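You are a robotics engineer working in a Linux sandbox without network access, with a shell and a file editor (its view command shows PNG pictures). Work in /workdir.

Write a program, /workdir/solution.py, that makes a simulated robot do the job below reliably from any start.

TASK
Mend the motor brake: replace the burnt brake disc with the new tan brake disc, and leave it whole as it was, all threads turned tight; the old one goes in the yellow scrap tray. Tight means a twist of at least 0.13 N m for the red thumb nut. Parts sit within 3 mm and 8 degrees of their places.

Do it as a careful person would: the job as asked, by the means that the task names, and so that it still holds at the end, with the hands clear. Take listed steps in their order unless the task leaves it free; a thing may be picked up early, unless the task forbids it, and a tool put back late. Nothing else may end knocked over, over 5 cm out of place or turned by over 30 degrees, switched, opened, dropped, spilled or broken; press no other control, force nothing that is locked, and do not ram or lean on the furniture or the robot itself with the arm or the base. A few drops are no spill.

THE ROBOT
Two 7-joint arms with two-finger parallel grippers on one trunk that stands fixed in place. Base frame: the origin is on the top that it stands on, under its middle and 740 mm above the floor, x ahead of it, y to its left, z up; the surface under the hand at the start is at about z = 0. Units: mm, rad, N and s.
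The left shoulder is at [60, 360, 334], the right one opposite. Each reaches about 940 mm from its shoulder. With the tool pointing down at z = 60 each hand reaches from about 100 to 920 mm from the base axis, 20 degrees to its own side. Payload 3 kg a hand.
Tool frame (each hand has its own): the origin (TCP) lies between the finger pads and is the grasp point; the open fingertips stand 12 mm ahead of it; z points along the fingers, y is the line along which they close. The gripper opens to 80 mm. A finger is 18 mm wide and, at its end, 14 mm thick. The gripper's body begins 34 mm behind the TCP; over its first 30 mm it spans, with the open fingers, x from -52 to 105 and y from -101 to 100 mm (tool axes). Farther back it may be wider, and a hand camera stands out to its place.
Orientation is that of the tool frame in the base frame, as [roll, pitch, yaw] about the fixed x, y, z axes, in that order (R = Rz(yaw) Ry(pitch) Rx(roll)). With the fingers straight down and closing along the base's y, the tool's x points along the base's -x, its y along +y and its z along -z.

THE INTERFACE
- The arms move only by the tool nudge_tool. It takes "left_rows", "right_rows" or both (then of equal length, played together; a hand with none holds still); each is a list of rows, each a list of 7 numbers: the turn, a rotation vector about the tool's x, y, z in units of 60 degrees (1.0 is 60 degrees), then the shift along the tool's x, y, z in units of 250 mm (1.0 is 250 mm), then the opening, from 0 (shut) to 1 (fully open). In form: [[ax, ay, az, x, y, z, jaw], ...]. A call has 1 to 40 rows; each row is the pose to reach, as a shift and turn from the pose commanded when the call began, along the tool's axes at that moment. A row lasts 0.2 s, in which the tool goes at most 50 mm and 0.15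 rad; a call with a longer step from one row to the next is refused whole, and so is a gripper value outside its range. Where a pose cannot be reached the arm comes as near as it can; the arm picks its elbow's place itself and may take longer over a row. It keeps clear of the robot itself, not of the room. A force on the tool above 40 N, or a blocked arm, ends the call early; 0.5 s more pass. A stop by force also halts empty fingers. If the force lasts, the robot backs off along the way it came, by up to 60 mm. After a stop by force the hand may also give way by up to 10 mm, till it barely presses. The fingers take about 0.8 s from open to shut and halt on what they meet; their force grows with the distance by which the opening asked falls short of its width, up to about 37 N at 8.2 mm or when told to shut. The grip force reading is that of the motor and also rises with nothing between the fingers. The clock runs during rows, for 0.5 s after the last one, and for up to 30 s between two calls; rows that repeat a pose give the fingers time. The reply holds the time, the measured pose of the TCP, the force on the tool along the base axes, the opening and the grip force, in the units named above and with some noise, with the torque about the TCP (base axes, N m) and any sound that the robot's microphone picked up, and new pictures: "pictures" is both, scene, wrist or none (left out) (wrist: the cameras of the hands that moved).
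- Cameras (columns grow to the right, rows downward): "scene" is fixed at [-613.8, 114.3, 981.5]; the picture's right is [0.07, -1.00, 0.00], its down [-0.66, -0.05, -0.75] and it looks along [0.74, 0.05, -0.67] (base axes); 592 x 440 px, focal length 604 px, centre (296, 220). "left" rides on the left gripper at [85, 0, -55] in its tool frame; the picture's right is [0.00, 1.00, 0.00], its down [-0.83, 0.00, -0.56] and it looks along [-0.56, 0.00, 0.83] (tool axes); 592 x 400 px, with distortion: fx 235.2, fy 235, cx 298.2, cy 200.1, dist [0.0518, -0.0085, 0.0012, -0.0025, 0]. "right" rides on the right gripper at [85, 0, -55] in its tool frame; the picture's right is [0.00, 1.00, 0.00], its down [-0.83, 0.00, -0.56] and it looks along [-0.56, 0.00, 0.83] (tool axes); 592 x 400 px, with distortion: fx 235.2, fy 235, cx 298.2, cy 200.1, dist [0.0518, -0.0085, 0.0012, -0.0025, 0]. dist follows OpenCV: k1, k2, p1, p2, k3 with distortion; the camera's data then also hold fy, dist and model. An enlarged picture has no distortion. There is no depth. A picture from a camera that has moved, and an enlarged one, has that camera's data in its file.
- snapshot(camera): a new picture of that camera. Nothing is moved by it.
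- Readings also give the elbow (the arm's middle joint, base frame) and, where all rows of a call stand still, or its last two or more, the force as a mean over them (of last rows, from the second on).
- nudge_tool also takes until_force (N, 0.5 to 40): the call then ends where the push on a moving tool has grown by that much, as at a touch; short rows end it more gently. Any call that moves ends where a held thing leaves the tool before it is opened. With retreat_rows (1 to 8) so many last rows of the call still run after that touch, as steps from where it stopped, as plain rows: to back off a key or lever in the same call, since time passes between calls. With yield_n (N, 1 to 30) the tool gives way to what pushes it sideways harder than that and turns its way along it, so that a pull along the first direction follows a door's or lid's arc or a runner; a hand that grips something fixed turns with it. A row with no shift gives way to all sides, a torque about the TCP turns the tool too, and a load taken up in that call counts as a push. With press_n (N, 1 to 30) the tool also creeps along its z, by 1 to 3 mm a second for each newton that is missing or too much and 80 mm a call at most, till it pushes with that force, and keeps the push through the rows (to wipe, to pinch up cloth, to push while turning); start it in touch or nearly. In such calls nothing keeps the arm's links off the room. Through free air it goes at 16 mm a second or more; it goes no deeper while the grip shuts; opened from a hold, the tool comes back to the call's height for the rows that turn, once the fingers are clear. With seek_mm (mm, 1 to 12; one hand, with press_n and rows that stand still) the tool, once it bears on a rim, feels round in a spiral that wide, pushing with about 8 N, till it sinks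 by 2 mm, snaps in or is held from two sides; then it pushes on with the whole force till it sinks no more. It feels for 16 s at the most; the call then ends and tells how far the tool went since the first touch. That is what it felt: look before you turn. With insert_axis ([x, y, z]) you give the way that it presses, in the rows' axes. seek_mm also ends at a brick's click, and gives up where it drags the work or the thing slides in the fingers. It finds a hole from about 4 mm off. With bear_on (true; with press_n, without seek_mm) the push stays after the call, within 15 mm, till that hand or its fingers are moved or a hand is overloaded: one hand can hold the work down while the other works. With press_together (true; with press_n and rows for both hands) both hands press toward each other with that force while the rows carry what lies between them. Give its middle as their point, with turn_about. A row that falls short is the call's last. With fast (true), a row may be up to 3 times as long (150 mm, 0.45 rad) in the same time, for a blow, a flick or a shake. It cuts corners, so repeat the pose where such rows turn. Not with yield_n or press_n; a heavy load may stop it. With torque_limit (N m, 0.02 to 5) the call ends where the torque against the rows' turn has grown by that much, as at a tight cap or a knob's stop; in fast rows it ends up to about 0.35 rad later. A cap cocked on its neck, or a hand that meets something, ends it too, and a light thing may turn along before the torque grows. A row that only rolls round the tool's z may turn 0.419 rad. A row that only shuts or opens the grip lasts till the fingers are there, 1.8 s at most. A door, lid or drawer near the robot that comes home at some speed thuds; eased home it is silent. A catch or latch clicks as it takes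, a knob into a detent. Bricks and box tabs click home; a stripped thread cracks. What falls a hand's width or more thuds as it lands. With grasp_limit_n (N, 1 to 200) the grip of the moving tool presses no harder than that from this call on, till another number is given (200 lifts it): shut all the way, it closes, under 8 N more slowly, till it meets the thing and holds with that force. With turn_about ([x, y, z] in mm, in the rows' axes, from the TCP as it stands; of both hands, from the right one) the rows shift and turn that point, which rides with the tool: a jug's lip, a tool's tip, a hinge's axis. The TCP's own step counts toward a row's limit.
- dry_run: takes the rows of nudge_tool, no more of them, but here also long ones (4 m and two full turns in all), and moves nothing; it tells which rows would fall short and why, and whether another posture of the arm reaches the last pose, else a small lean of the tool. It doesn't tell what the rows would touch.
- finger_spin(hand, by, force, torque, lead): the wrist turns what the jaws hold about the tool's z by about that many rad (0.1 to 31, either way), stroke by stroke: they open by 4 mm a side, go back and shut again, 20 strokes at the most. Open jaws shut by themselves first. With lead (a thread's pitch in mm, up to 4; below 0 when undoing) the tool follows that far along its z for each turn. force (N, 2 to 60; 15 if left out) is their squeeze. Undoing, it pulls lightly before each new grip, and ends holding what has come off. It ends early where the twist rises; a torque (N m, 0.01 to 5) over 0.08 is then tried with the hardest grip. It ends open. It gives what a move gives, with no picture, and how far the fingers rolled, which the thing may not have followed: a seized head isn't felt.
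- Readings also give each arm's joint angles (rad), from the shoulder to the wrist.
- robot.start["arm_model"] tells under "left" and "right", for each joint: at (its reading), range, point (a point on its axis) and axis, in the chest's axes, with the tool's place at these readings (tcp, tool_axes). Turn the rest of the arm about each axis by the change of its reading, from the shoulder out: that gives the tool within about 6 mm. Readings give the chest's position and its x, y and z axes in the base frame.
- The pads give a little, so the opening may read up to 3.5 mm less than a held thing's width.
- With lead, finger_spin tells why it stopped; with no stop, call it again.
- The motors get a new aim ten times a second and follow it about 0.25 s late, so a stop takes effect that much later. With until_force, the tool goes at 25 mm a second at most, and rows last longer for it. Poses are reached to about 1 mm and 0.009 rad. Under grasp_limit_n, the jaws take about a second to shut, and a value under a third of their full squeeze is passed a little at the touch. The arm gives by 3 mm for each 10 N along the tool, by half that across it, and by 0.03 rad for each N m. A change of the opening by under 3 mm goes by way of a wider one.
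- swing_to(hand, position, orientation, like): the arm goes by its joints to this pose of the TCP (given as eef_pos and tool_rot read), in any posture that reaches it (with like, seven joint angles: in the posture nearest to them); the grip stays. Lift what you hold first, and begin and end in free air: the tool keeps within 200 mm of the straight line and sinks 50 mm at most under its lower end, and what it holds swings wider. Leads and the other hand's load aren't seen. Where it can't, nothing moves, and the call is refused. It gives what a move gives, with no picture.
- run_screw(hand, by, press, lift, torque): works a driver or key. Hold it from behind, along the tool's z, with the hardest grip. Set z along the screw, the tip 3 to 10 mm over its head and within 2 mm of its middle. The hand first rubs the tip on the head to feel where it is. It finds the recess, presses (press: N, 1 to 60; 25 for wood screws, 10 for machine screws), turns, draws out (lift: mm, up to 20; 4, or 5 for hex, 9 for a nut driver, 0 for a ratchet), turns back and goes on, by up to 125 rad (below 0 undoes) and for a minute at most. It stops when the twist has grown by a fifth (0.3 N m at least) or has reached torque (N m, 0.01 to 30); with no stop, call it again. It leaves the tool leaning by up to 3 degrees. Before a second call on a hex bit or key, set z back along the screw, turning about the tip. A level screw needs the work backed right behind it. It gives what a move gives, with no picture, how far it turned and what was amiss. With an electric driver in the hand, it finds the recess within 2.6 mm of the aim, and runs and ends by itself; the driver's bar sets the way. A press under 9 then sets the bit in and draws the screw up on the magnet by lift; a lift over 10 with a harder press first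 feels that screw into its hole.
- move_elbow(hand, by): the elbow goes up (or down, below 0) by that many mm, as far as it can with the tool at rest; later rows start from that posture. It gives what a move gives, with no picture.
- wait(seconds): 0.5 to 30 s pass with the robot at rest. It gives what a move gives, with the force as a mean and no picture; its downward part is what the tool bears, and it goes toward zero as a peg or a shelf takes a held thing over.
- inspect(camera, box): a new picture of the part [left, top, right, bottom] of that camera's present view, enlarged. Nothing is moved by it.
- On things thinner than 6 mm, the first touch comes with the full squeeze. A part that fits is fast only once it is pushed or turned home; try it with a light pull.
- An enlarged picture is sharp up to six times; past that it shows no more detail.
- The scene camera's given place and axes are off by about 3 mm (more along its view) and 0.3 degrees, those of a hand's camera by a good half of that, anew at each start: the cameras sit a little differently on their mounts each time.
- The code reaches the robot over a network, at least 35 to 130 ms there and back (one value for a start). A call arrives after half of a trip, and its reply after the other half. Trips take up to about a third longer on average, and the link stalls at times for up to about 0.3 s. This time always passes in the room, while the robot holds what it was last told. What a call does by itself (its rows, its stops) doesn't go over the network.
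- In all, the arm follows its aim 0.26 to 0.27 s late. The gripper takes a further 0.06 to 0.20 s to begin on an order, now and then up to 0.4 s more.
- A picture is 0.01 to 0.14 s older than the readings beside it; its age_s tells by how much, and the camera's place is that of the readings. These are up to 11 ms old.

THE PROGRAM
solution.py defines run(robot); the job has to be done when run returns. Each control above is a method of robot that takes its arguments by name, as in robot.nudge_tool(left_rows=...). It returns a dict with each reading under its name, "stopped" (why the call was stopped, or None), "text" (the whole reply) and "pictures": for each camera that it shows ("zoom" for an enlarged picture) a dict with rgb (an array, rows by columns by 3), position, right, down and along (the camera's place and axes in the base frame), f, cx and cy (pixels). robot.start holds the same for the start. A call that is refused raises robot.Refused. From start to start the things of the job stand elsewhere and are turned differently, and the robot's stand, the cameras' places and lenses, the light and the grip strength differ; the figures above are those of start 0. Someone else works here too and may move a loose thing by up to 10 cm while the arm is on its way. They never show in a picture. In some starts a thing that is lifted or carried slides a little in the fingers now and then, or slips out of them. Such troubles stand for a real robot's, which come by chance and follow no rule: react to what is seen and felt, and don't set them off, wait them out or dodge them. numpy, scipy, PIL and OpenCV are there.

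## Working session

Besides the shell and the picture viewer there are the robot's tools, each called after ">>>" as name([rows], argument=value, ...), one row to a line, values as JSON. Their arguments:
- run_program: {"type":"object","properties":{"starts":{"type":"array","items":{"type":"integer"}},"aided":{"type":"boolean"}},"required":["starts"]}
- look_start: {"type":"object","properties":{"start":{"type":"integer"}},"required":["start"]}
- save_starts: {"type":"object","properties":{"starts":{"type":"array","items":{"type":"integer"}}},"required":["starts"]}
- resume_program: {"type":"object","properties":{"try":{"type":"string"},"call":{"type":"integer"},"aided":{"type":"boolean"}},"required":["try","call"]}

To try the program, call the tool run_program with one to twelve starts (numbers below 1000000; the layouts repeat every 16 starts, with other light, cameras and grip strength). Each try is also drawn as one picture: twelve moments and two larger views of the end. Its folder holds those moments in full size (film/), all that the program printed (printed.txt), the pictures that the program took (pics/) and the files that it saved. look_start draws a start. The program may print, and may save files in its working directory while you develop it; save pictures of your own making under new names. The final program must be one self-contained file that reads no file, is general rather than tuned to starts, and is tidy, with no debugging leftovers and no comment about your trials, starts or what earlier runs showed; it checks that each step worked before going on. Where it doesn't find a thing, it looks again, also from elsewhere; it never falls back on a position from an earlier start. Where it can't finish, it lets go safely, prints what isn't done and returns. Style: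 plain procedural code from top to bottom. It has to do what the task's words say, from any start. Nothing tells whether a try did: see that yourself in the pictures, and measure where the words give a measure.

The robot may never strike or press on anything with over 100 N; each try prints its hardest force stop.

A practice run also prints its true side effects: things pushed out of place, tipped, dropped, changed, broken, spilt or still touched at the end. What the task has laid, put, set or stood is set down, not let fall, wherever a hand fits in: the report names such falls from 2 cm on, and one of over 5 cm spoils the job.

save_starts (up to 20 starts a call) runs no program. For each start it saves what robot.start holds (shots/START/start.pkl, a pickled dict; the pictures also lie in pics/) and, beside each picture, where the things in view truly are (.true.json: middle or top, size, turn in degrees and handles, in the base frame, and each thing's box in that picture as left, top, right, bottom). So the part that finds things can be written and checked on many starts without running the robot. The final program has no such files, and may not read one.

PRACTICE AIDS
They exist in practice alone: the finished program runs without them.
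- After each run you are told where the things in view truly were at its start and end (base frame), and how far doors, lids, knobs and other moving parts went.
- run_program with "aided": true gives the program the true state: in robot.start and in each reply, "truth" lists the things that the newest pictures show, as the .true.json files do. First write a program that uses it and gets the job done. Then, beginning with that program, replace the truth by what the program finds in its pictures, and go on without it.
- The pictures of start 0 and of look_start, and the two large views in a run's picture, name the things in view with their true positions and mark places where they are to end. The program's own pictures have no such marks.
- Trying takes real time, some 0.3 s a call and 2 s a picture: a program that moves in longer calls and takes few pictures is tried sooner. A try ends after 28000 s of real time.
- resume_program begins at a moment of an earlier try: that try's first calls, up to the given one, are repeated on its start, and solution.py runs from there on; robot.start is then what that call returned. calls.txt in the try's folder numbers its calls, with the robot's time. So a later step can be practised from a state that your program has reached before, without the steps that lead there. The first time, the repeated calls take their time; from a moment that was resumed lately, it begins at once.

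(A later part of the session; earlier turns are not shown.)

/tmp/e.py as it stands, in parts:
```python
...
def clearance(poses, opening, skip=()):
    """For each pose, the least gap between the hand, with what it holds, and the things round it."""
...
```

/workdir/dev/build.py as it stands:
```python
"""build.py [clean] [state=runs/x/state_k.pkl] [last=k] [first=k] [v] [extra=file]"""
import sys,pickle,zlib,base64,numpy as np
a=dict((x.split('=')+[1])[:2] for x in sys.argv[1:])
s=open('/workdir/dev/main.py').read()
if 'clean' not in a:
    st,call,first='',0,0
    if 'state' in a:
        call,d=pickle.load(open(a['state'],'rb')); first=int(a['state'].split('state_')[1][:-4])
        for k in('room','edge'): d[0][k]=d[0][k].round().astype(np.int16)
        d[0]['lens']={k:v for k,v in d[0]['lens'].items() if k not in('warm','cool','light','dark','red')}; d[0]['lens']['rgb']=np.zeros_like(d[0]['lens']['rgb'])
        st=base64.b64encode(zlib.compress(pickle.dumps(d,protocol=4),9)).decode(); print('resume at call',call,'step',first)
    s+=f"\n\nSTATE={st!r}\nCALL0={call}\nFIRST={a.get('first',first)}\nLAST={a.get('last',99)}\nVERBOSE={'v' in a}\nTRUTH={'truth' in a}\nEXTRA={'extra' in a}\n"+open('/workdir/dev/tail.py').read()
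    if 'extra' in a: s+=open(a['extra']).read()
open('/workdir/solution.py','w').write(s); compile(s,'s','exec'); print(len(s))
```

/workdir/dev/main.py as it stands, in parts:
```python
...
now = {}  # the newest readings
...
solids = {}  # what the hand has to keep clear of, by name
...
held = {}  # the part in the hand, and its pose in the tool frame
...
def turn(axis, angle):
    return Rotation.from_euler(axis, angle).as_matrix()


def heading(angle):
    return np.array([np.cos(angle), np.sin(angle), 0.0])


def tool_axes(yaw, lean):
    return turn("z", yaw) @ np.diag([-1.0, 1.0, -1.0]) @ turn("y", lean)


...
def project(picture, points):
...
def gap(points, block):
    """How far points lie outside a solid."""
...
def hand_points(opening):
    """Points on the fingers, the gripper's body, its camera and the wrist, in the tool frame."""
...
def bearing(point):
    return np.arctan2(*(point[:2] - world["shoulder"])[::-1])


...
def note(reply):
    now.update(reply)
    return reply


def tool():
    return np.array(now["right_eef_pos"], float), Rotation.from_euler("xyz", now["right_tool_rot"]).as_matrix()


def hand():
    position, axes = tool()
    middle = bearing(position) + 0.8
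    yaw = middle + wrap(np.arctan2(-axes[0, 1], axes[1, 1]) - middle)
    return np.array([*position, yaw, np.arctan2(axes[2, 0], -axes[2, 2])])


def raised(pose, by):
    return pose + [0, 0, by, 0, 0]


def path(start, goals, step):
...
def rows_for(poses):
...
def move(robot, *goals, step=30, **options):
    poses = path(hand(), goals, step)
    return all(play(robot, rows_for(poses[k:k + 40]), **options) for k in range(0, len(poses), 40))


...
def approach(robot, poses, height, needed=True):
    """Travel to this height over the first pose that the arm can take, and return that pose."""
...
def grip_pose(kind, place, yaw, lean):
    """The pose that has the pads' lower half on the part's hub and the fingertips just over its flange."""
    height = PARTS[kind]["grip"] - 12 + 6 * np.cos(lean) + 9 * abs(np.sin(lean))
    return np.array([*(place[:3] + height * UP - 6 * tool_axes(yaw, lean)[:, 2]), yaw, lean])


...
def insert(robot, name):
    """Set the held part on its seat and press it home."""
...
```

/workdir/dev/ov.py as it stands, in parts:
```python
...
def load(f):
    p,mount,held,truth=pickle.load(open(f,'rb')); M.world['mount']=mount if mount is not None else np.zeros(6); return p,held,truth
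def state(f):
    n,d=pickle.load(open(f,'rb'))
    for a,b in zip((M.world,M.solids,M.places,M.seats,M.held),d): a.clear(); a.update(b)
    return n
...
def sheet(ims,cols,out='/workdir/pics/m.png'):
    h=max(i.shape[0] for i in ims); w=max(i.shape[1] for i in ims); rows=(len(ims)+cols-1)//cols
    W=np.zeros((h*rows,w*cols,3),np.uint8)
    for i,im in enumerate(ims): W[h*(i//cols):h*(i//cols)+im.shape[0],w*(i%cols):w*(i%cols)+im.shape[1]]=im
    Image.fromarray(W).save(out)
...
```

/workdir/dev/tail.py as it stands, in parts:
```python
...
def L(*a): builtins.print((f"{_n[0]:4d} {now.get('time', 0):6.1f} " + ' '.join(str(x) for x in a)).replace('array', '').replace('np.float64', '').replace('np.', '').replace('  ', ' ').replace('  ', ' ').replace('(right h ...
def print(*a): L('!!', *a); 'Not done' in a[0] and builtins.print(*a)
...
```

```bash
cd /workdir; f(){ grep -v " dry " runs/029_start$1/log.txt | awk -v a=$2 -v b=$3 '$1>=a && $1<=b' | cut -c1-${4:-190}; }; f 23 180 206 | grep -v -E "^ *[0-9]+ [0-9.]+ > 1 \{\} \[" ; echo; f 23 395 470 | grep -v -E "^ *[0-9]+ [0-9.]+ > [15] \{\} \[" | cut -c1-170 | head -48
```

```text
 182 388.8 > 34 {} [245.8, 174.4, 111.3] F [3.0, 3.4, 1.4] T 0.06 [-77.0] w 18.9
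 183 399.0 > 3 {} [245.7, 174.1, 113.9] F [0.6, 0.7, -1.1] T 0.06 [-77.0] w 18.9
 183 400.3 comes_off (True, [0.6, 0.7, -1.1])
 184 401.1 grasp ('nut 3', ([-0.07, -0. , 14.4 ]), 18.9, 39.3, [-0.3, 0.6, -1.2])
 186 401.1 > 10 {} {'heard': 'thud'} [182.3, 125.5, 139.5] F [-0.5, -0.1, 0.4] T -0.02 [] w 0.0
 186 404.1 SLIP nut 3 from [245.7 174.1 114.2 4.24 0. ] at [182.3 125.5 139.5 3.15 0.01]
 188 404.1 LANDED nut 3 [([404.0, 97.0, 7.0], -86.0, 0), ([403.0, 269.0, 7.0], 27.0, 0), ([109.0, 88.0, 7.0], 18.0, 180)]
 188 404.1 !! take off nut 3: the nut 3 slipped out of the fingers
 190 407.1 > 5 {} [183.0, 127.6, 259.7] F [-0.1, 1.2, -0.8] T 0.01 [] w 10.2
 194 410.6 > 7 {} [247.1, 174.2, 141.6] F [-0.5, -0.6, 0.4] T -0.03 [] w 27.0
 194 412.8 approach (([245.49, 174.16, 111.7 , 2.57, 0. ]), 'q', ([ 0.5, 0.5, 0.8, 2.1, -0.5, 0.7, -1. ]), '')
 195 412.8 > 8 {'until_force': 6} [244.0, 172.5, 112.2] F [0.4, -0.8, -0.1] T -0.01 [] w 27.0
 198 417.9 !! take off nut 3: nut 3 is not on its stud
 200 419.0 > 5 {} [247.4, 175.7, 260.6] F [0.3, 0.1, 0.2] T -0.02 [] w 15.2
 202 421.7 search [111.4 87.8 0. 0. ]
 204 421.7 > 10 {} [110.6, 88.2, 75.1] F [-0.2, 0.5, -0.4] T 0.0 [18.0] w 27.4
 205 425.7 approach (([111.4 , 87.8 , 14.5 , 2.94, 0. ]), 'q', ([ 0.6, 0.4, 0.8, 2.5, -0.7, 0.4, -1. ]), '')
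 206 425.7 true [('nut', [109.0, 88.0, 7.0], 18.0, 180)]
 206 425.7 fit_outline (([109.82, 86.6 , 0. ]), ([0., 0., 0.]), (0.55))

 395 838.9 feel_height ('nut 2', (0.3))
 395 838.9 ===== 15 refit nut 3 real 1213 wall 117
 398 840.2 > 10 {} [203.1, 144.6, 149.2] F [-0.7, -1.1, 0.1] T -0.03 [] w 27.4
 399 843.2 > 6 {} [166.8, 117.9, 74.3] F [-0.2, -0.2, 0.4] T -0.01 [17.0] w 27.4
 399 845.1 approach (([169.37, 116.93, 14.5 , 2.91, 0. ]), 'q', ([ 0.6, 0.4, 0.7, 2.4, -0.6, 0.5, -1.1]), '')
 400 845.1 true [('nut', [169.0, 117.0, 7.0], 17.0, 180)]
 400 845.1 fit_outline (([169.75, 115.81, 0. ]), ([ 0. , 0. , -1.43]), (0.53))
 402 845.1 > 6 {} [120.4, 144.0, 166.9] F [0.6, 0.5, 0.6] T 0.0 [] w 27.4
 402 847.3 approach (([118.9 , 143.14, 166.24, 2.66, 0.4 ]), 'q', ([ 0.9, 0.3, 0.6, 2.2, -0.6, 1. , -0.7]), '')
 402 847.3 rise_over True
 403 847.3 fit_outline (([168.68, 116.06, 0. ]), ([ 0. , 0. , -1.43]), (1.0))
 405 847.3 > 6 {} [169.7, 116.6, 73.3] F [0.7, 0.5, -0.6] T -0.03 [17.0] w 27.4
 405 849.4 approach (([168.68, 116.06, 14.5 , 2.91, 0. ]), 'q', ([ 0.6, 0.4, 0.6, 2.4, -0.6, 0.5, -1.1]), '')
 406 849.4 > 15 {'until_force': 4} [168.5, 114.3, 15.1] F [-0.6, 0.3, -0.2] T 0.0 [17.0] w 27.4
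 407 854.1 grasp ('nut 3', ([ 0.01, -0. , 15.09]), 18.8, 39.5, [0.6, 0.2, -0.4])
 409 854.1 > 9 {} [244.6, 174.2, 141.3] F [-0.4, -0.9, -0.3] T -0.01 [19.0] w 18.8
 409 856.7 approach (([245.47, 174.16, 112.29, 2.91, 0. ]), 'q', ([ 0.5, 0.4, 0.7, 2.1, -0.5, 0.7, -1.4]), ('HELD', 'nut 3', ([ 0.4, -0.2, -0.2]), 180, 18.8))
 410 856.7 > 3 {'until_force': 4} [246.6, 174.6, 128.4] F [-0.4, -0.6, -0.4] T 0.0 [19.0] w 18.8
 411 857.9 > 11 {'until_force': 4} [246.1, 173.9, 107.3] F [-0.6, -0.1, -0.4] T 0.02 [18.0] w 18.8
 411 860.8 feel_in [ 0.63 -0.26 -4.99 -0.01 0. ]
 416 865.4 > 34 {'press_n': 4, 'torque_limit': 0.12} [245.7, 174.6, 111.3] F [2.1, 1.2, 4.4] T -0.04 [-2.0] w 18.6
 417 878.5 > 3 {} [245.6, 174.2, 114.0] F [0.0, 0.3, 0.1] T 0.01 [-1.0] w 18.6
 417 879.8 comes_off (True, [0.0, 0.3, 0.1])
 418 879.8 > 6 {'until_force': 3} stopped in row 4 touch was asked; the commanded pose now lie [245.8, 174.4, 111.2] F [0.4, -0.1, -0.2] T 0.02 [-1.0] w 18.6
 423 885.8 > 34 {'press_n': 4, 'torque_limit': 0.12} [245.8, 174.9, 111.3] F [1.0, 1.8, 3.8] T 0.02 [-12.0] w 18.4
 424 898.7 > 3 {} [245.7, 174.3, 114.5] F [0.1, 0.1, -0.7] T 0.01 [-12.0] w 18.4
 424 899.9 comes_off (True, [0.1, 0.1, -0.7])
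 425 899.9 > 6 {'until_force': 3} stopped in row 4 touch was asked; the commanded pose now lie [245.7, 174.5, 111.4] F [1.3, 0.8, 0.0] T -0.01 [-12.0] w 18.4
 430 906.4 > 34 {'press_n': 4, 'torque_limit': 0.12} [246.1, 174.2, 111.3] F [0.4, 2.6, 2.2] T -0.01 [-19.0] w 18.3
 431 919.9 > 3 {} [245.8, 174.1, 114.2] F [-0.7, 1.3, -0.6] T 0.03 [-19.0] w 18.3
 431 921.2 comes_off (True, [-0.7, 1.3, -0.6])
 432 921.2 > 6 {'until_force': 3} stopped in row 5 touch was asked; the commanded pose now lie [246.2, 174.4, 111.6] F [0.0, 0.2, 0.6] T 0.01 [-19.0] w 18.3
 437 927.8 > 34 {'press_n': 4, 'torque_limit': 0.12} [245.0, 174.7, 111.4] F [0.6, 0.7, 2.8] T 0.02 [-23.0] w 18.5
 438 940.8 > 3 {} [245.0, 174.4, 113.5] F [3.6, 5.4, -1.1] T 0.01 [-23.0] w 18.5
 438 942.0 comes_off (True, [3.6, 5.4, -1.1])
 439 942.0 > 6 {'until_force': 3} stopped in row 4 touch was asked; the commanded pose now lie [245.0, 174.7, 111.3] F [1.0, 0.5, 0.3] T -0.01 [-23.0] w 18.5
 439 943.4 !! refit nut 3: nut 3 does not take the thread
 444 947.7 > 10 {} [246.2, 174.1, 177.3] F [-1.1, 0.7, 0.5] T 0.0 [-23.0] w 27.7
 446 952.1 elbow [237.7, -235.0, 577.6] -> [163.5, -206.0, 602.1] tcp [0.1 0.1 0.2]
 446 953.7 approach (([245.49, 174.16, 111.7 , 4.23, 0. ]), 'q', ([ 0.8, 0.4, 0.5, 2.2, -0.3, 0.7, -2.8]), '')
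 447 953.7 > 8 {'until_force': 6} [244.5, 174.3, 112.7] F [0.1, 0.7, -0.3] T -0.03 [-23.0] w 27.7
 451 958.9 > 34 {'press_n': 4, 'torque_limit': 0.12} [245.7, 174.5, 110.6] F [0.0, 0.5, 3.6] T 0.01 [-26.0] w 18.8
 452 971.6 > 3 {} [246.0, 173.7, 113.6] F [0.2, -0.1, -0.8] T 0.02 [-26.0] w 18.8
 452 972.9 comes_off (True, [0.2, -0.1, -0.8])
 453 972.9 > 6 {'until_force': 3} stopped in row 4 touch was asked; the commanded pose now lie [246.0, 174.5, 110.5] F [0.3, -0.3, 0.3] T -0.01 [-26.0] w 18.8
 458 979.3 > 34 {'press_n': 4, 'torque_limit': 0.12} [245.7, 174.3, 111.4] F [-0.1, 0.0, 3.1] T -0.03 [-20.0] w 18.8
 459 992.4 > 3 {} [245.9, 174.4, 113.9] F [0.2, 0.9, 0.7] T -0.01 [-19.0] w 18.8
 459 993.6 comes_off (True, [0.2, 0.9, 0.7])
```

```bash
cd /workdir; ls runs/029_start23/pic_0[234]*.pkl | tr '\n' ' '; echo; ls runs/029_start17/pic_00*.pkl | tr '\n' ' '; echo; awk '$1>=241 && $1<=345' runs/029_start3/log.txt | cut -c1-150 | sed -E 's/row [0-9, ]+\(/(/' | awk 'NR<14 || !/ dry /' | head -30
```

```text
runs/029_start23/pic_0202.pkl runs/029_start23/pic_0206.pkl runs/029_start23/pic_0214.pkl runs/029_start23/pic_0242.pkl runs/029_start23/pic_0245.pkl runs/029_start23/pic_0248.pkl runs/029_start23/pic_0257.pkl runs/029_start23/pic_0264.pkl runs/029_start23/pic_0268.pkl runs/029_start23/pic_0286.pkl runs/029_start23/pic_0304.pkl runs/029_start23/pic_0351.pkl runs/029_start23/pic_0400.pkl runs/029_start23/pic_0403.pkl 
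runs/029_start17/pic_0000.pkl runs/029_start17/pic_0005.pkl runs/029_start17/pic_0008.pkl runs/029_start17/pic_0011.pkl runs/029_start17/pic_0014.pkl runs/029_start17/pic_0018.pkl runs/029_start17/pic_0021.pkl runs/029_start17/pic_0033.pkl runs/029_start17/pic_0036.pkl runs/029_start17/pic_0037.pkl runs/029_start17/pic_0041.pkl runs/029_start17/pic_0044.pkl runs/029_start17/pic_0047.pkl runs/029_start17/pic_0050.pkl runs/029_start17/pic_0051.pkl runs/029_start17/pic_0052.pkl runs/029_start17/pic_0053.pkl runs/029_start17/pic_0054.pkl runs/029_start17/pic_0058.pkl runs/029_start17/pic_0064.pkl runs/029_start17/pic_0065.pkl runs/029_start17/pic_0070.pkl runs/029_start17/pic_0073.pkl runs/029_start17/pic_0076.pkl runs/029_start17/pic_0079.pkl runs/029_start17/pic_0080.pkl runs/029_start17/pic_0084.pkl runs/029_start17/pic_0087.pkl runs/029_start17/pic_0090.pkl runs/029_start17/pic_0093.pkl 
 241 498.8 search [125.17 -75.03 4.  0. ]
 241 498.8 ===== 11 fit the new disc real 752 wall 244
 242 498.8 > 1 {} [129.2, -70.2, 124.5] F [0.7, 0.1, 0.2] T 0.02 [] w 38.0
 243 499.9 dry (row 9: the arm would meet the other arm; short by 17.0 mm and 0.0 ra
 244 499.9 dry (row 11: the arm would meet the other arm; short by 10.0 mm and 0.0 
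 245 499.9 dry (row 9: the arm would meet the other arm; short by 15.0 mm and 0.0 ra
 246 499.9 dry (row 11: the arm would meet the other arm; short by 10.0 mm and 0.0 
 247 499.9 dry (row 9: the arm would meet the other arm; short by 12.0 mm and 0.017 
 248 499.9 dry (row 12: the arm would meet the other arm; short by 8.0 mm and 0.0 r
 249 499.9 dry (row 9: the arm would meet the other arm; short by 10.0 mm and 0.017 
 250 499.9 dry (row 13: the arm would meet the other arm; short by 6.0 mm and 0.0 r
 251 499.9 dry (row 12: the arm would meet the other arm; short
 252 499.9 dry (row 16: the arm would meet the other arm; short by 
 336 499.9 approach (None, 'q', ([ 1.1, -0.2, 0.3, 2.9, -0.1, 0.6, -0.4]), '')
 338 499.9 > 10 {} [196.3, 187.5, 161.8] F [0.2, 0.9, -0.2] T -0.01 [] w 38.0
 339 523.8 > 3 {} [210.2, 241.4, 165.9] F [0.2, 0.1, -0.8] T 0.04 [] w 38.0
 339 525.0 approach (([209.9 , 244.33, 166.24, 0.72, 0.4 ]), 'q', ([1.1, 0.6, 0.2, 1.6, 0.1, 1.3, 0.5]), '')
 339 525.0 rise_over True
 340 525.0 fit_outline (([166.01, 204.36, 0. ]), ([0., 0., 0.]), (1.0))
 340 525.0 square_turn -14.996627
 340 525.0 !! fit the new disc: there is no room to grip the disc
 341 525.0 > 1 {} [210.1, 241.3, 165.9] F [-0.7, -0.2, 0.3] T 0.0 [] w 48.0
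 342 526.2 > 4 {} [210.0, 241.1, 184.5] F [-0.2, 0.2, -0.9] T 0.03 [] w 48.0
 343 527.1 > 1 {} [209.7, 241.2, 184.6] F [-0.3, -1.0, 0.1] T 0.03 [] w 38.4
```

```bash
cd /workdir; python3 dev/ov.py 3 runs/029_start23/pic_0400.pkl runs/029_start23/pic_0403.pkl runs/029_start23/pic_0351.pkl runs/029_start17/pic_0033.pkl runs/029_start17/pic_0036.pkl runs/029_start17/pic_0037.pkl
```

```text
(no output)
```

View /workdir/pics/m.png

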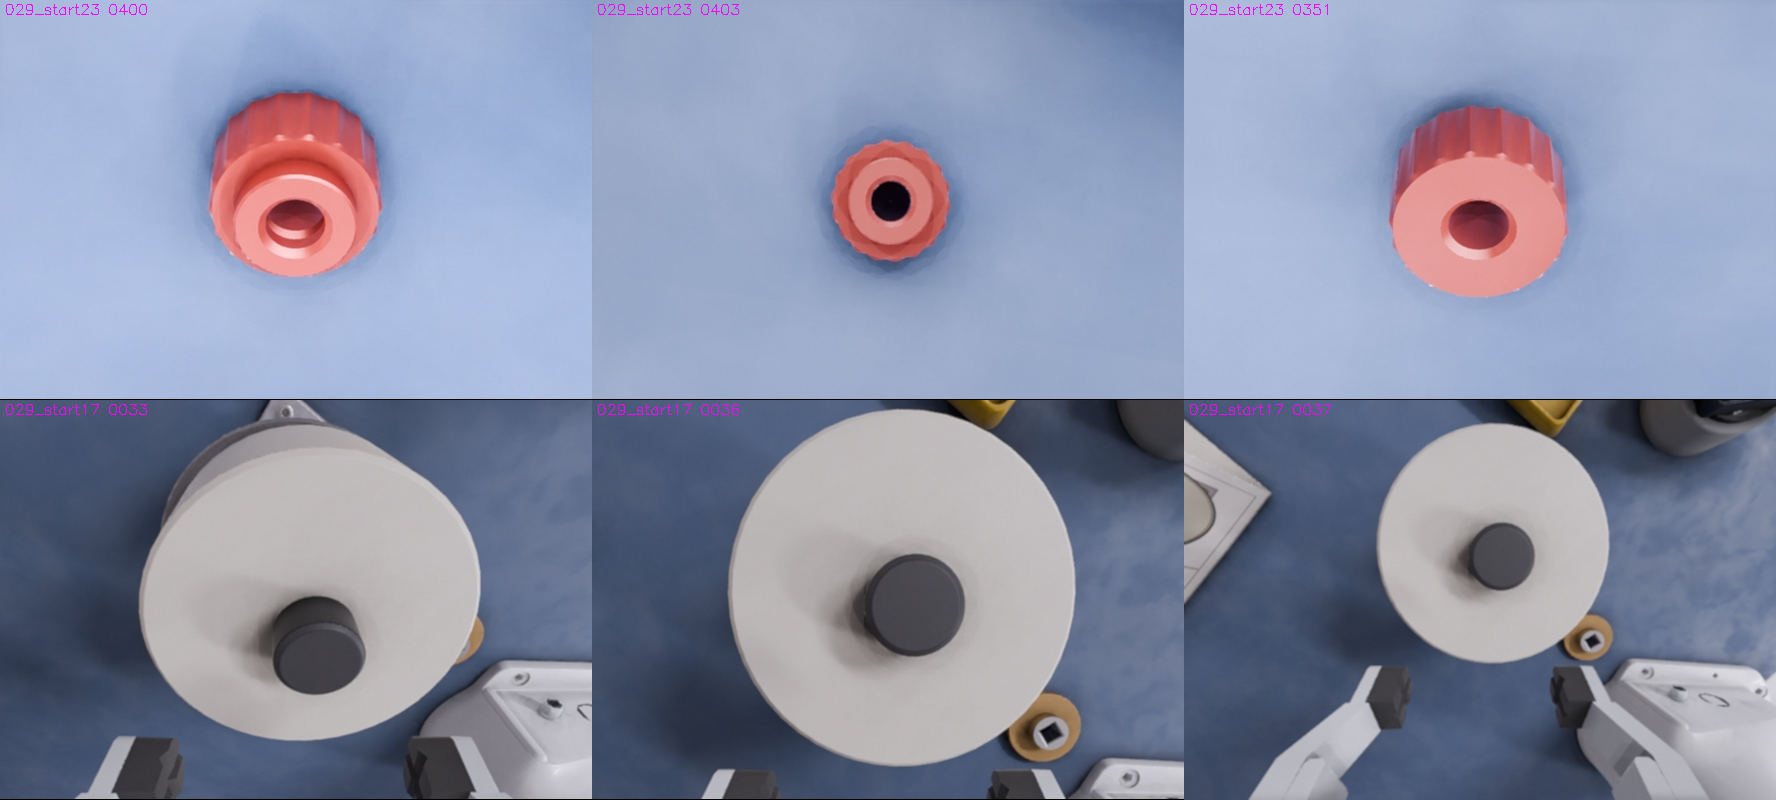

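```bash
cd /workdir; cat > /tmp/x.py <<'E'

def extra(robot):
    import re
    place = np.array([166.5, 204.3, 0, 0]); facing = bearing(place)
    move(robot, raised(hand(), 100))
    approach(robot, [np.array([200, 170, 200, 2.0, 0])], 0)
    L('elbow', now['right_elbow'], 'left', now['left_elbow'], now['left_joint angles'])
    for lean in (0.24, 0.12, 0, -0.12):
        out = []
        for yaw in list(np.arange(-1.4, -0.5, 0.15)) + list(np.arange(1.5, 2.75, 0.1)) + list(np.arange(4.6, 5.3, 0.15)):
            pose = grip_pose('disc', place, yaw, lean); c = clearance([pose], 38, ['disc'])[0]
            if c < -3 or not -2.2 < yaw - facing < 3.8: continue
            poses = path(hand(), [raised(pose, 180), pose], 40)
            t = robot.dry_run(right_rows=rows_for(poses))['text']
            out.append(f"{yaw:.2f}/c{c:.0f}/" + ('OK' if 'every row' in t else ('arm' if 'other arm' in t else 'x') + str(re.findall(r'short by ([\d.]+)', t)[:1])))
            if 'every row' not in t: last = t
        L(lean, *out)
    L(last[:700])
    rng = np.random.default_rng(1); aim = tool()
    for k in range(36):
        goal = np.array([300, 60, 260, 1.2, 0]) + rng.uniform(-1, 1, 5) * [90, 90, 40, .8, .1] if k % 3 == 0 else goal + [0, 0, -30 if k % 3 == 1 else 0, 0, 0]
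        poses = path(hand(), [goal], 30 if k % 3 == 0 else 5); rows = []
        for pose in poses:
            rows.append([*Rotation.from_matrix(aim[1].T @ tool_axes(*pose[3:])).as_rotvec() * 3 / np.pi, *aim[1].T @ (pose[:3] - aim[0]) / 250, 0.5])
        note(robot.nudge_tool(right_rows=rows)); aim = goal[:3].copy(), tool_axes(*goal[3:])
        L(k, len(rows), tool()[0] - aim[0], 1000 * Rotation.from_matrix(tool()[1] @ aim[1].T).as_rotvec().round(3))
        if k == 23: note(robot.move_elbow(hand='right', by=40)); L('elbow', tool()[0] - aim[0])
E
python3 dev/build.py state=runs/029_start3/state_11.pkl extra=/tmp/x.py
```

```text
resume at call 241 step 11
102130
```

>>> resume_program(try="029_start3", call=241)

```text
start 3: the program ran to its end; ended at 566 s after 58 calls; force stops 0; side effects: none; picture: runs/030_start3/film.png
truly, at the start (base frame, mm): tan brake disc middle [167.0, 204.0, 10.0], turned 75.0 degrees; brake cover middle [223.0, 117.0, 112.0], turned -135.0 degrees; brk scrap top [131.0, -74.0, 4.0], turned -135.0 degrees; leaflet middle [523.0, 116.0, 133.0], turned -139.0 degrees
truly, at the end (base frame, mm): tan brake disc middle [167.0, 204.0, 10.0], turned 75.0 degrees; pressure plate middle [406.0, -179.0, 9.0], turned -122.0 degrees; red thumb nut middle [286.0, 242.0, 7.0], turned 143.0 degrees; red thumb nut middle [279.0, 307.0, 7.0], turned -46.0 degrees; red thumb nut middle [87.0, 138.0, 7.0], turned 89.0 degrees; code wheel middle [277.0, -38.0, 9.0], turned -120.0 degrees; brake cover middle [420.0, 287.0, 40.0], turned -135.0 degrees; burnt brake disc middle [125.0, -72.0, 14.0], turned -88.0 degrees; brk scrap top [131.0, -74.0, 4.0], turned -135.0 degrees; yellow scrap tray middle [131.0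, -74.0, 15.0], turned -135.0 degrees; wing nut middle [285.0, -87.0, 10.0], turned -147.0 degrees; leaflet middle [521.0, 116.0, 133.0], turned -139.0 degrees
```

```bash
cd /workdir; d=$(ls -d runs/* | tail -1); echo $d; grep -v " dry " $d/log.txt | sed -E 's/^ *[0-9]+ [0-9.]+ //' | cut -c1-700
```

```text
runs/030_start3
approach (([200., 170., 200., 2., 0.]), 'q', ([ 1.1, 0.2, 0.3, 2.2, -0.1, 0.8, -0.6]), '')
elbow [107.7, -231.1, 630.3] left [56.3, 400.1, 659.8] [-1.628, -0.138, -0.019, 1.477, 0.0, 1.806, -0.002]
0.24 1.50/c1/arm['18.0'] 1.60/c1/arm['23.0'] 1.70/c2/arm['28.0'] 1.80/c5/arm['28.0'] 1.90/c7/arm['20.0'] 2.00/c5/arm['17.0'] 2.10/c6/arm['11.0'] 2.20/c6/arm['25.0'] 2.30/c5/OK 2.50/c-3/OK
0.12 1.50/c-3/OK 1.60/c-3/OK 1.70/c-3/OK 1.80/c-3/OK 1.90/c2/OK 2.50/c-3/OK 2.60/c-3/OK
0
-0.12
right hand would fall short: row 5, 6, 7, 8 (row 5: the arm would meet the other arm; short by 25.0 mm and 0.0 rad; another posture of the arm reaches the last pose)
0 4 [-1.73 -0.38 -2.33] [ 3. -3. -1.]
1 6 [-0.93 -1.28 0.27] [ 4. -4. -1.]
2 1 [-1.03 -1.28 0.57] [ 4. -4. -1.]
3 5 [-2.1 -0.09 1.56] [ 3. -3. -4.]
4 7 [ 0.3 -0.29 0.56] [ 5. -1. -4.]
5 1 [ 0.3 -0.29 0.76] [ 5. -1. -4.]
6 4 [-0.23 -1.27 1.22] [ 6. -1. -3.]
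7 7 [-0.43 -1.57 -0.38] [ 6. -1. -3.]
8 1 [-0.63 -1.57 -0.58] [ 6. -1. -3.]
9 8 [-1.73 -1.03 0.45] [ 5. -5. -4.]
10 7 [-0.73 -1.03 -0.85] [10. -5. -5.]
11 1 [-0.83 -0.93 -0.65] [12. -5. -5.]
12 10 [-2.27 -1.47 -1.42] [ 7. -3. 2.]
13 6 [-2.37 -0.97 -0.52] [ 8. -3. -2.]
14 1 [-2.37 -0.97 -0.52] [ 8. -3. -2.]
15 11 [-0.36 -1.62 0.25] [ 6. -5. -8.]
16 7 [-1.76 -1.82 -0.15] [ 5. -4. -3.]
17 1 [-1.76 -1.62 -0.25] [ 5. -4. -3.]
18 8 [-1.39 -0.26 -0.78] [ 6. -5. -4.]
19 6 [-1.49 -1.46 -1.08] [ 4. -5. -3.]
20 1 [-1.49 -1.36 -0.88] [ 6. -5. -2.]
21 4 [-1.51 -0.73 -2.19] [ 6. -1. -5.]
22 6 [-1.21 2.17 12.41] [ 1. -30. -3.]
23 3 [-1.71 1.77 10.11] [ 0. -27. -3.]
elbow [80.2, -342.2, 655.5] -> [80.2, -342.2, 655.5] tcp [-0.1 0. 0.1]
elbow [-1.81 1.77 10.21]
24 6 [-2.14 0.63 1.26] [ 5. -2. -3.]
25 7 [-2.14 -1.27 -0.34] [ 5. -5. -1.]
26 1 [-2.14 -1.17 -0.04] [ 5. -5. -1.]
27 3 [-4.81 -1.66 -3.24] [10. -2. -1.]
28 6 [-1.61 -0.86 -1.04] [ 8. -0. -1.]
29 1 [-1.61 -0.96 -0.94] [ 9. -1. -0.]
30 9 [-0.59 -0.88 0.87] [ 6. -1. -1.]
31 7 [-0.59 -1.48 0.37] [ 6. -1. -5.]
32 1 [-0.69 -1.48 0.47] [ 6. -1. -5.]
33 5 [-2.48 -1.34 1.9 ] [10. -6. -5.]
34 7 [ 0.02 -0.44 0.5 ] [10. -5. -5.]
35 1 [-0.08 -0.34 0.6 ] [10. -5. -5.]
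```

```bash
cd /workdir; cat > /tmp/t.py <<'E'
import sys,glob; sys.path.insert(0,'dev')
from ov import *
for d in sorted(glob.glob('runs/029_start*')):
    state(d+'/state_2.pkl'); x=[x for f in sorted(glob.glob(d+'/pic_*.pkl'))[:5] for x in load(f)[2] if x['name']=='leaflet'][0]
    s=M.solids.get('leaflet'); 
    if s is None: print(d,'none',x); continue
    A=M.turn('z',np.radians(x['yaw']+180))[:2,:2]
    print(d[5:],x['centre'],x['yaw']+180,x['size'],'| local off',(s[0]-x['centre'][:2])@A, round(np.degrees(np.arctan2(s[3][1,0],s[3][0,0]))))
state('runs/029_start15/state_11.pkl'); print(M.places); M.held.clear()
pose=np.array([466.6,294.6,25.1,1.62,0]); P=pose[:3]+M.hand_points(38)@M.tool_axes(1.62,0).T
for n,b in M.solids.items(): print(n,M.gap(P,b).min().round(1),end='; ')
print(M.clearance([pose],38,['disc']))
E
python3 /tmp/t.py; ls runs/029_start15/film; python3 dev/ov.py 2 runs/029_start15/pic_0280.pkl $(ls runs/029_start15/pic_028[2-9].pkl runs/029_start15/pic_029*.pkl | head -1) runs/029_start15/pic_0011.pkl runs/029_start15/pic_0008.pkl || ls runs/029_start15/pic_00[01]*
```

```text
029_start15 [621.0, 229.0, 133.0] 35.0 [420.0, 193.0, 265.0] | local off [ 3.97 -7.45] -54
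029_start16 [612.0, 23.0, 133.0] 50.0 [420.0, 193.0, 265.0] | local off [-0.98 -5.75] -40
029_start17 [653.0, 84.0, 133.0] 38.0 [420.0, 193.0, 265.0] | local off [ 3.29 -3.72] -52
029_start21 [516.0, 367.0, 133.0] 102.0 [420.0, 193.0, 265.0] | local off [-2.88 -3.73] 12
029_start22 [635.0, 96.0, 133.0] 39.0 [420.0, 193.0, 265.0] | local off [ 3.97 -6.33] -52
029_start23 [724.0, 210.0, 133.0] 56.0 [420.0, 193.0, 265.0] | local off [ 1.55 -8.16] -34
029_start27 [600.0, 63.0, 133.0] 38.0 [420.0, 193.0, 265.0] | local off [ 3.98 -4.8 ] -52
029_start29 [695.0, 112.0, 133.0] 58.0 [420.0, 193.0, 265.0] | local off [ 3.42 -5.71] -32
029_start3 [523.0, 116.0, 133.0] 41.0 [420.0, 193.0, 265.0] | local off [ 1.69 -1.36] -50
029_start30 [526.0, 49.0, 133.0] 60.0 [420.0, 193.0, 265.0] | local off [-0.85 -5.21] -30
029_start4 [705.0, 84.0, 133.0] 42.0 [420.0, 193.0, 265.0] | local off [ 1.75 -6.22] -48
029_start9 [581.0, -57.0, 133.0] 45.0 [420.0, 193.0, 265.0] | local off [-0.93 -2.59] -46
{'disc': array([167.5, 198.5,   0. ,   0. ]), 'cover': array([458.54, -81.08,   0.  ,  -0.02]), 'wheel': array([377.96,  79.05,   0.  ,  -1.  ]), 'nut 1': array([310.27,   7.54,   0.  ,  -1.45]), 'nut 2': array([250.32, -17.73,   0.  ,  -1.  ]), 'nut 3': array([302.73, -44.85,   0.  ,  -2.03]), 'plate': array([349.3 , 259.57,   0.  ,  -1.16]), 'burnt disc': array([131.5 , -73.67,   4.  ,   0.  ])}
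mast 408.5; left arm 248.4; leaflet 13.6; tray wall 0 337.4; tray wall 1 337.4; tray wall 2 473.3; tray wall 3 345.5; brake 139.9; foot 125.9; shaft 197.9; stud 0 207.6; stud 1 159.7; stud 2 244.1; [13.59]
00_0s.png
01_35s.png
02_60s.png
03_99s.png
04_183s.png
05_266s.png
06_332s.png
07_467s.png
08_643s.png
09_865s.png
10_960s.png
11_1090s.png
```

View /workdir/runs/029_start15/film.png

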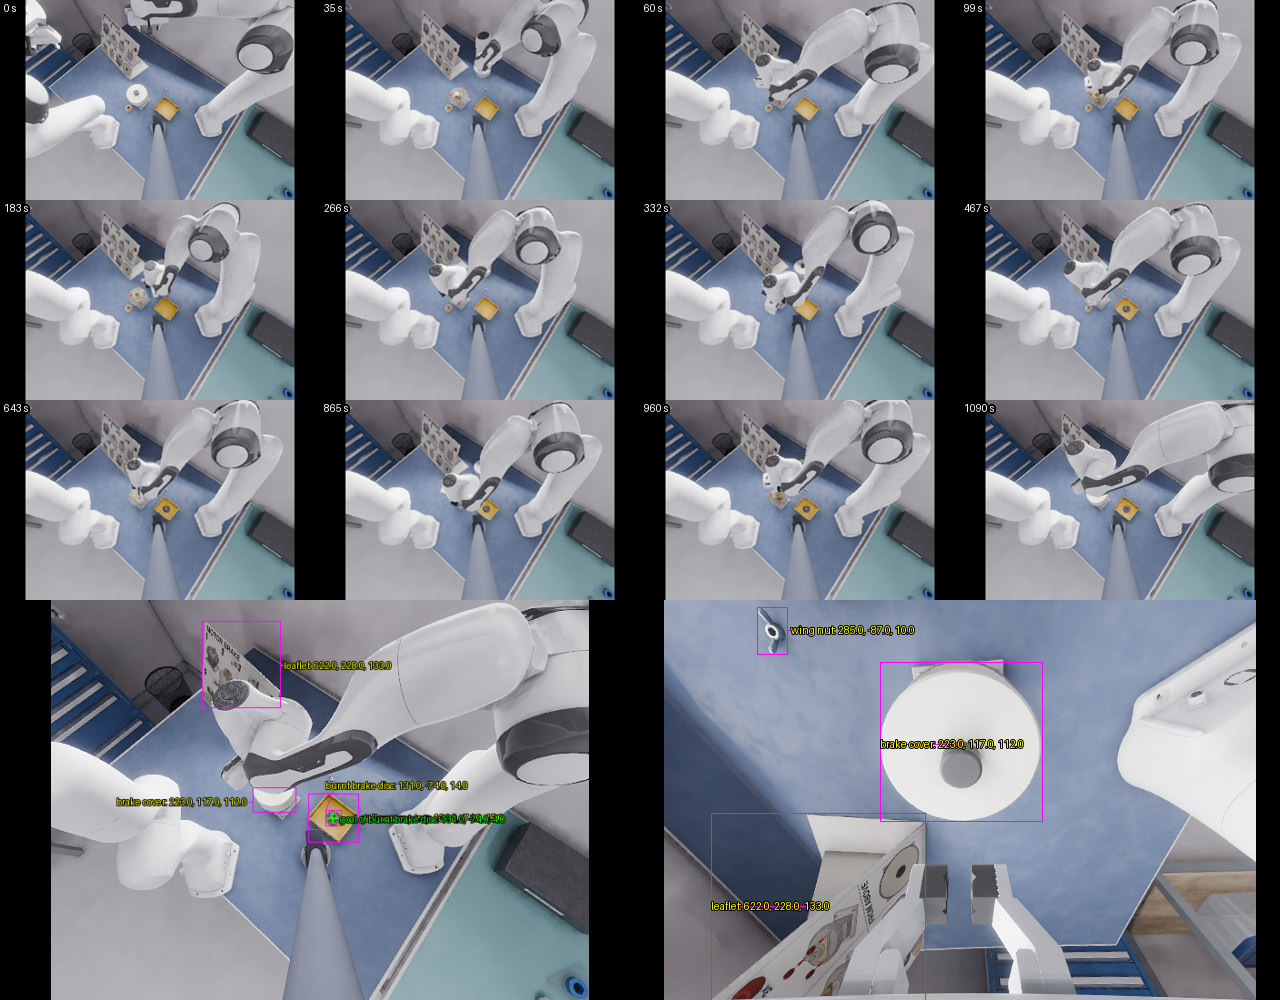

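```bash
cd /workdir; ls runs/029_start15/pic_00[01]*; cat > /tmp/t.py <<'E'
import sys,glob; sys.path.insert(0,'dev')
from ov import *
ims=[]
fs=sorted(glob.glob('runs/029_start15/pic_*.pkl'))
A=M.turn('z',np.radians(-55)); o=np.array([621,229,0])
for f in fs[:4]:
    p,h,t=load(f); im=cv2.resize(p['rgb'],None,fx=1.5,fy=1.5)
    def line(a,b,c):
        P=M.project(p,o+np.linspace(a,b,30)@A.T)*1.5; cv2.polylines(im,[P.astype(np.int32)],False,c,1)
    for y in(-210,210):
        line([-96,y,0],[96,y,265],(255,0,0)); line([-96,y,0],[0,y,265],(0,255,0)); line([-96,y,0],[96,y,0],(255,255,0))
    line([-96,-210,0],[-96,210,0],(255,255,0)); line([96,-210,0],[96,210,0],(255,255,0)); line([0,-210,265],[0,210,265],(0,255,0)); line([96,-210,265],[96,210,265],(255,0,0))
    ims.append(im)
sheet(ims,2)
E
python3 /tmp/t.py
```

```text
runs/029_start15/pic_0000.pkl
runs/029_start15/pic_0005.pkl
runs/029_start15/pic_0008.pkl
runs/029_start15/pic_0011.pkl
runs/029_start15/pic_0014.pkl
runs/029_start15/pic_0018.pkl
```

View /workdir/pics/m.png

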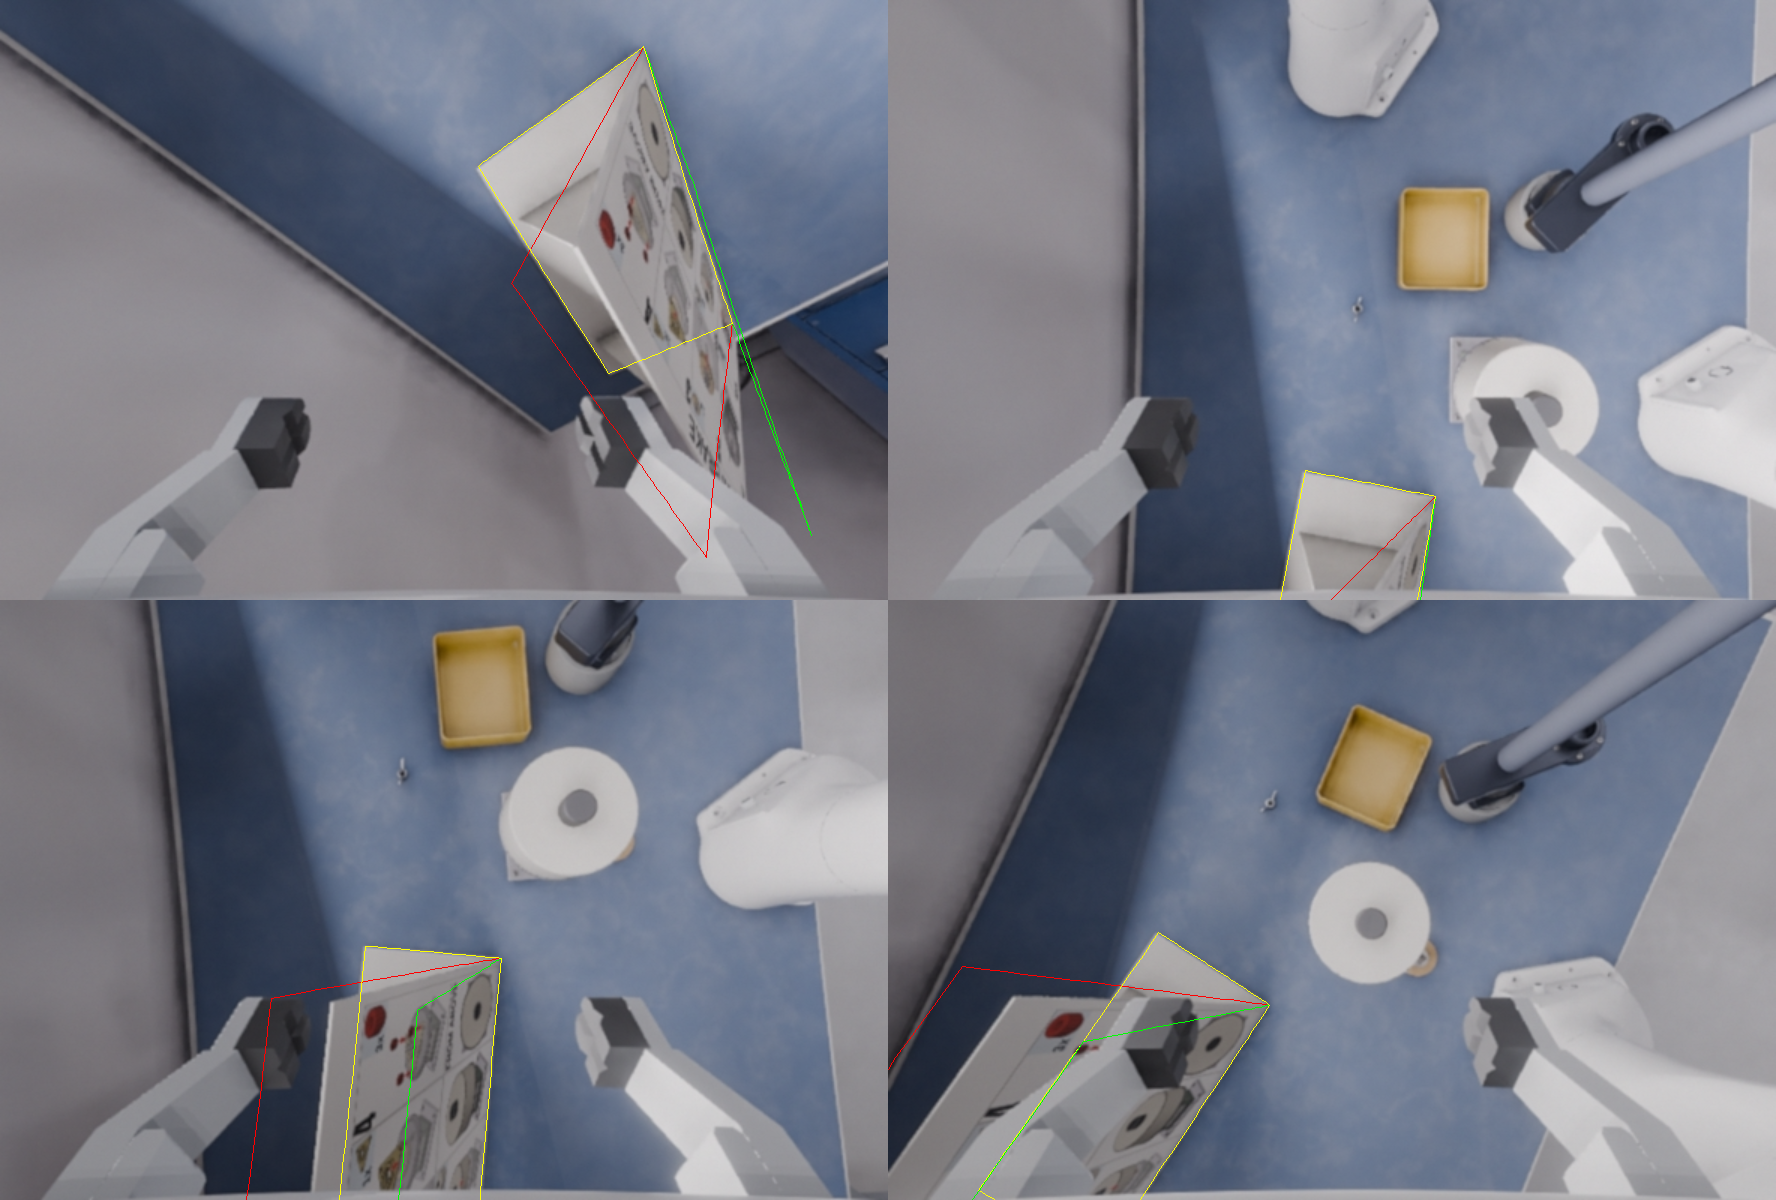

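```bash
cd /workdir; awk '$1>=329 && $1<=334' runs/029_start29/log.txt | cut -c1-140; grep -h -m2 -o "the commanded pose[^\n]*" runs/028_start2/log.txt | head -3; cat > /tmp/t.py <<'E'
import sys,glob; sys.path.insert(0,'dev')
from ov import *
rows=[]
for d in sorted(glob.glob('runs/029_start*')):
    out=[]
    for f in sorted(glob.glob(d+'/pic_*.pkl')):
        p,h,t=load(f)
        if 'dist' in p: continue
        for x in t:
            if 'thumb' in x['name'] and x['centre'][2]<10 and not x['tilt'] and len(out)<2:
                P=np.array([[*x['centre'][:2],14]])+[7*M.heading(a) for a in np.arange(8)*.785]; px=M.project(p,P).astype(int)
                if (px>0).all() and (px<[591,399]).all() and np.linalg.norm(np.array(x['centre'][:2])-p['tool'][0][:2])<6:
                    r,g,b=np.median(p['rgb'][px[:,1],px[:,0]],axis=0); out.append(((r-g)/(r+g+30),(r-g-.6*max(g-b,0))/(r+g+30)))
    print(d[5:],np.array(out).ravel())
fs=[f for f in sorted(glob.glob('runs/029_start3/pic_*.pkl'))]
p=[load(f)[0] for f in fs if 255>int(f[-8:-4])>215]
state('runs/029_start3/state_11.pkl'); p,h,t=load('runs/027_start3/pic_0313.pkl'); p2=load('runs/027_start3/pic_0246.pkl')[0]
sheet([cv2.resize(p['rgb'][250:400,120:330],None,fx=4,fy=4,interpolation=cv2.INTER_CUBIC),cv2.resize(load('runs/029_start3/pic_0340.pkl')[0]['rgb'],None,fx=1.5,fy=1.5)],2)
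E
python3 /tmp/t.py
```

```text
 329 488.5 > 15 {'until_force': 4} [94.6, 209.9, 69.4] F [-1.1, 0.6, -0.3] T 0.02 [] w 38.2
 329 490.1 !! fit the new disc: the hand met something over the disc
 330 490.1 > 1 {} [94.6, 209.9, 69.4] F [-0.4, 0.2, -0.3] T -0.01 [] w 48.3
 331 491.1 > 7 {} [96.9, 210.3, 261.0] F [-1.3, 0.1, -0.6] T 0.0 [] w 48.3
 332 493.1 > 1 {} [97.0, 210.3, 261.1] F [0.6, 0.5, 0.3] T -0.01 [] w 38.2
 333 494.2 dry row 6, 7, 8, 9 (row 6: the arm would meet the robot's body; short by 28.0 mm and 0.052 rad;
 334 494.2 dry row 17, 18, 19 (row 17: the arm would meet the robot's body; short by 25.0 mm and 0.0 rad; 
029_start15 [0.4  0.37 0.39 0.36]
029_start16 [0.34 0.32 0.3  0.28]
029_start17 []
029_start21 [0.19 0.18 0.31 0.29]
029_start22 []
029_start23 [0.18 0.18 0.18 0.18]
029_start27 [0.33 0.31 0.38 0.35]
029_start29 [0.32 0.29 0.24 0.22]
029_start3 []
029_start30 [0.17 0.16 0.27 0.25]
029_start4 [0.26 0.24 0.28 0.26]
029_start9 [0.42 0.39 0.38 0.35]
```

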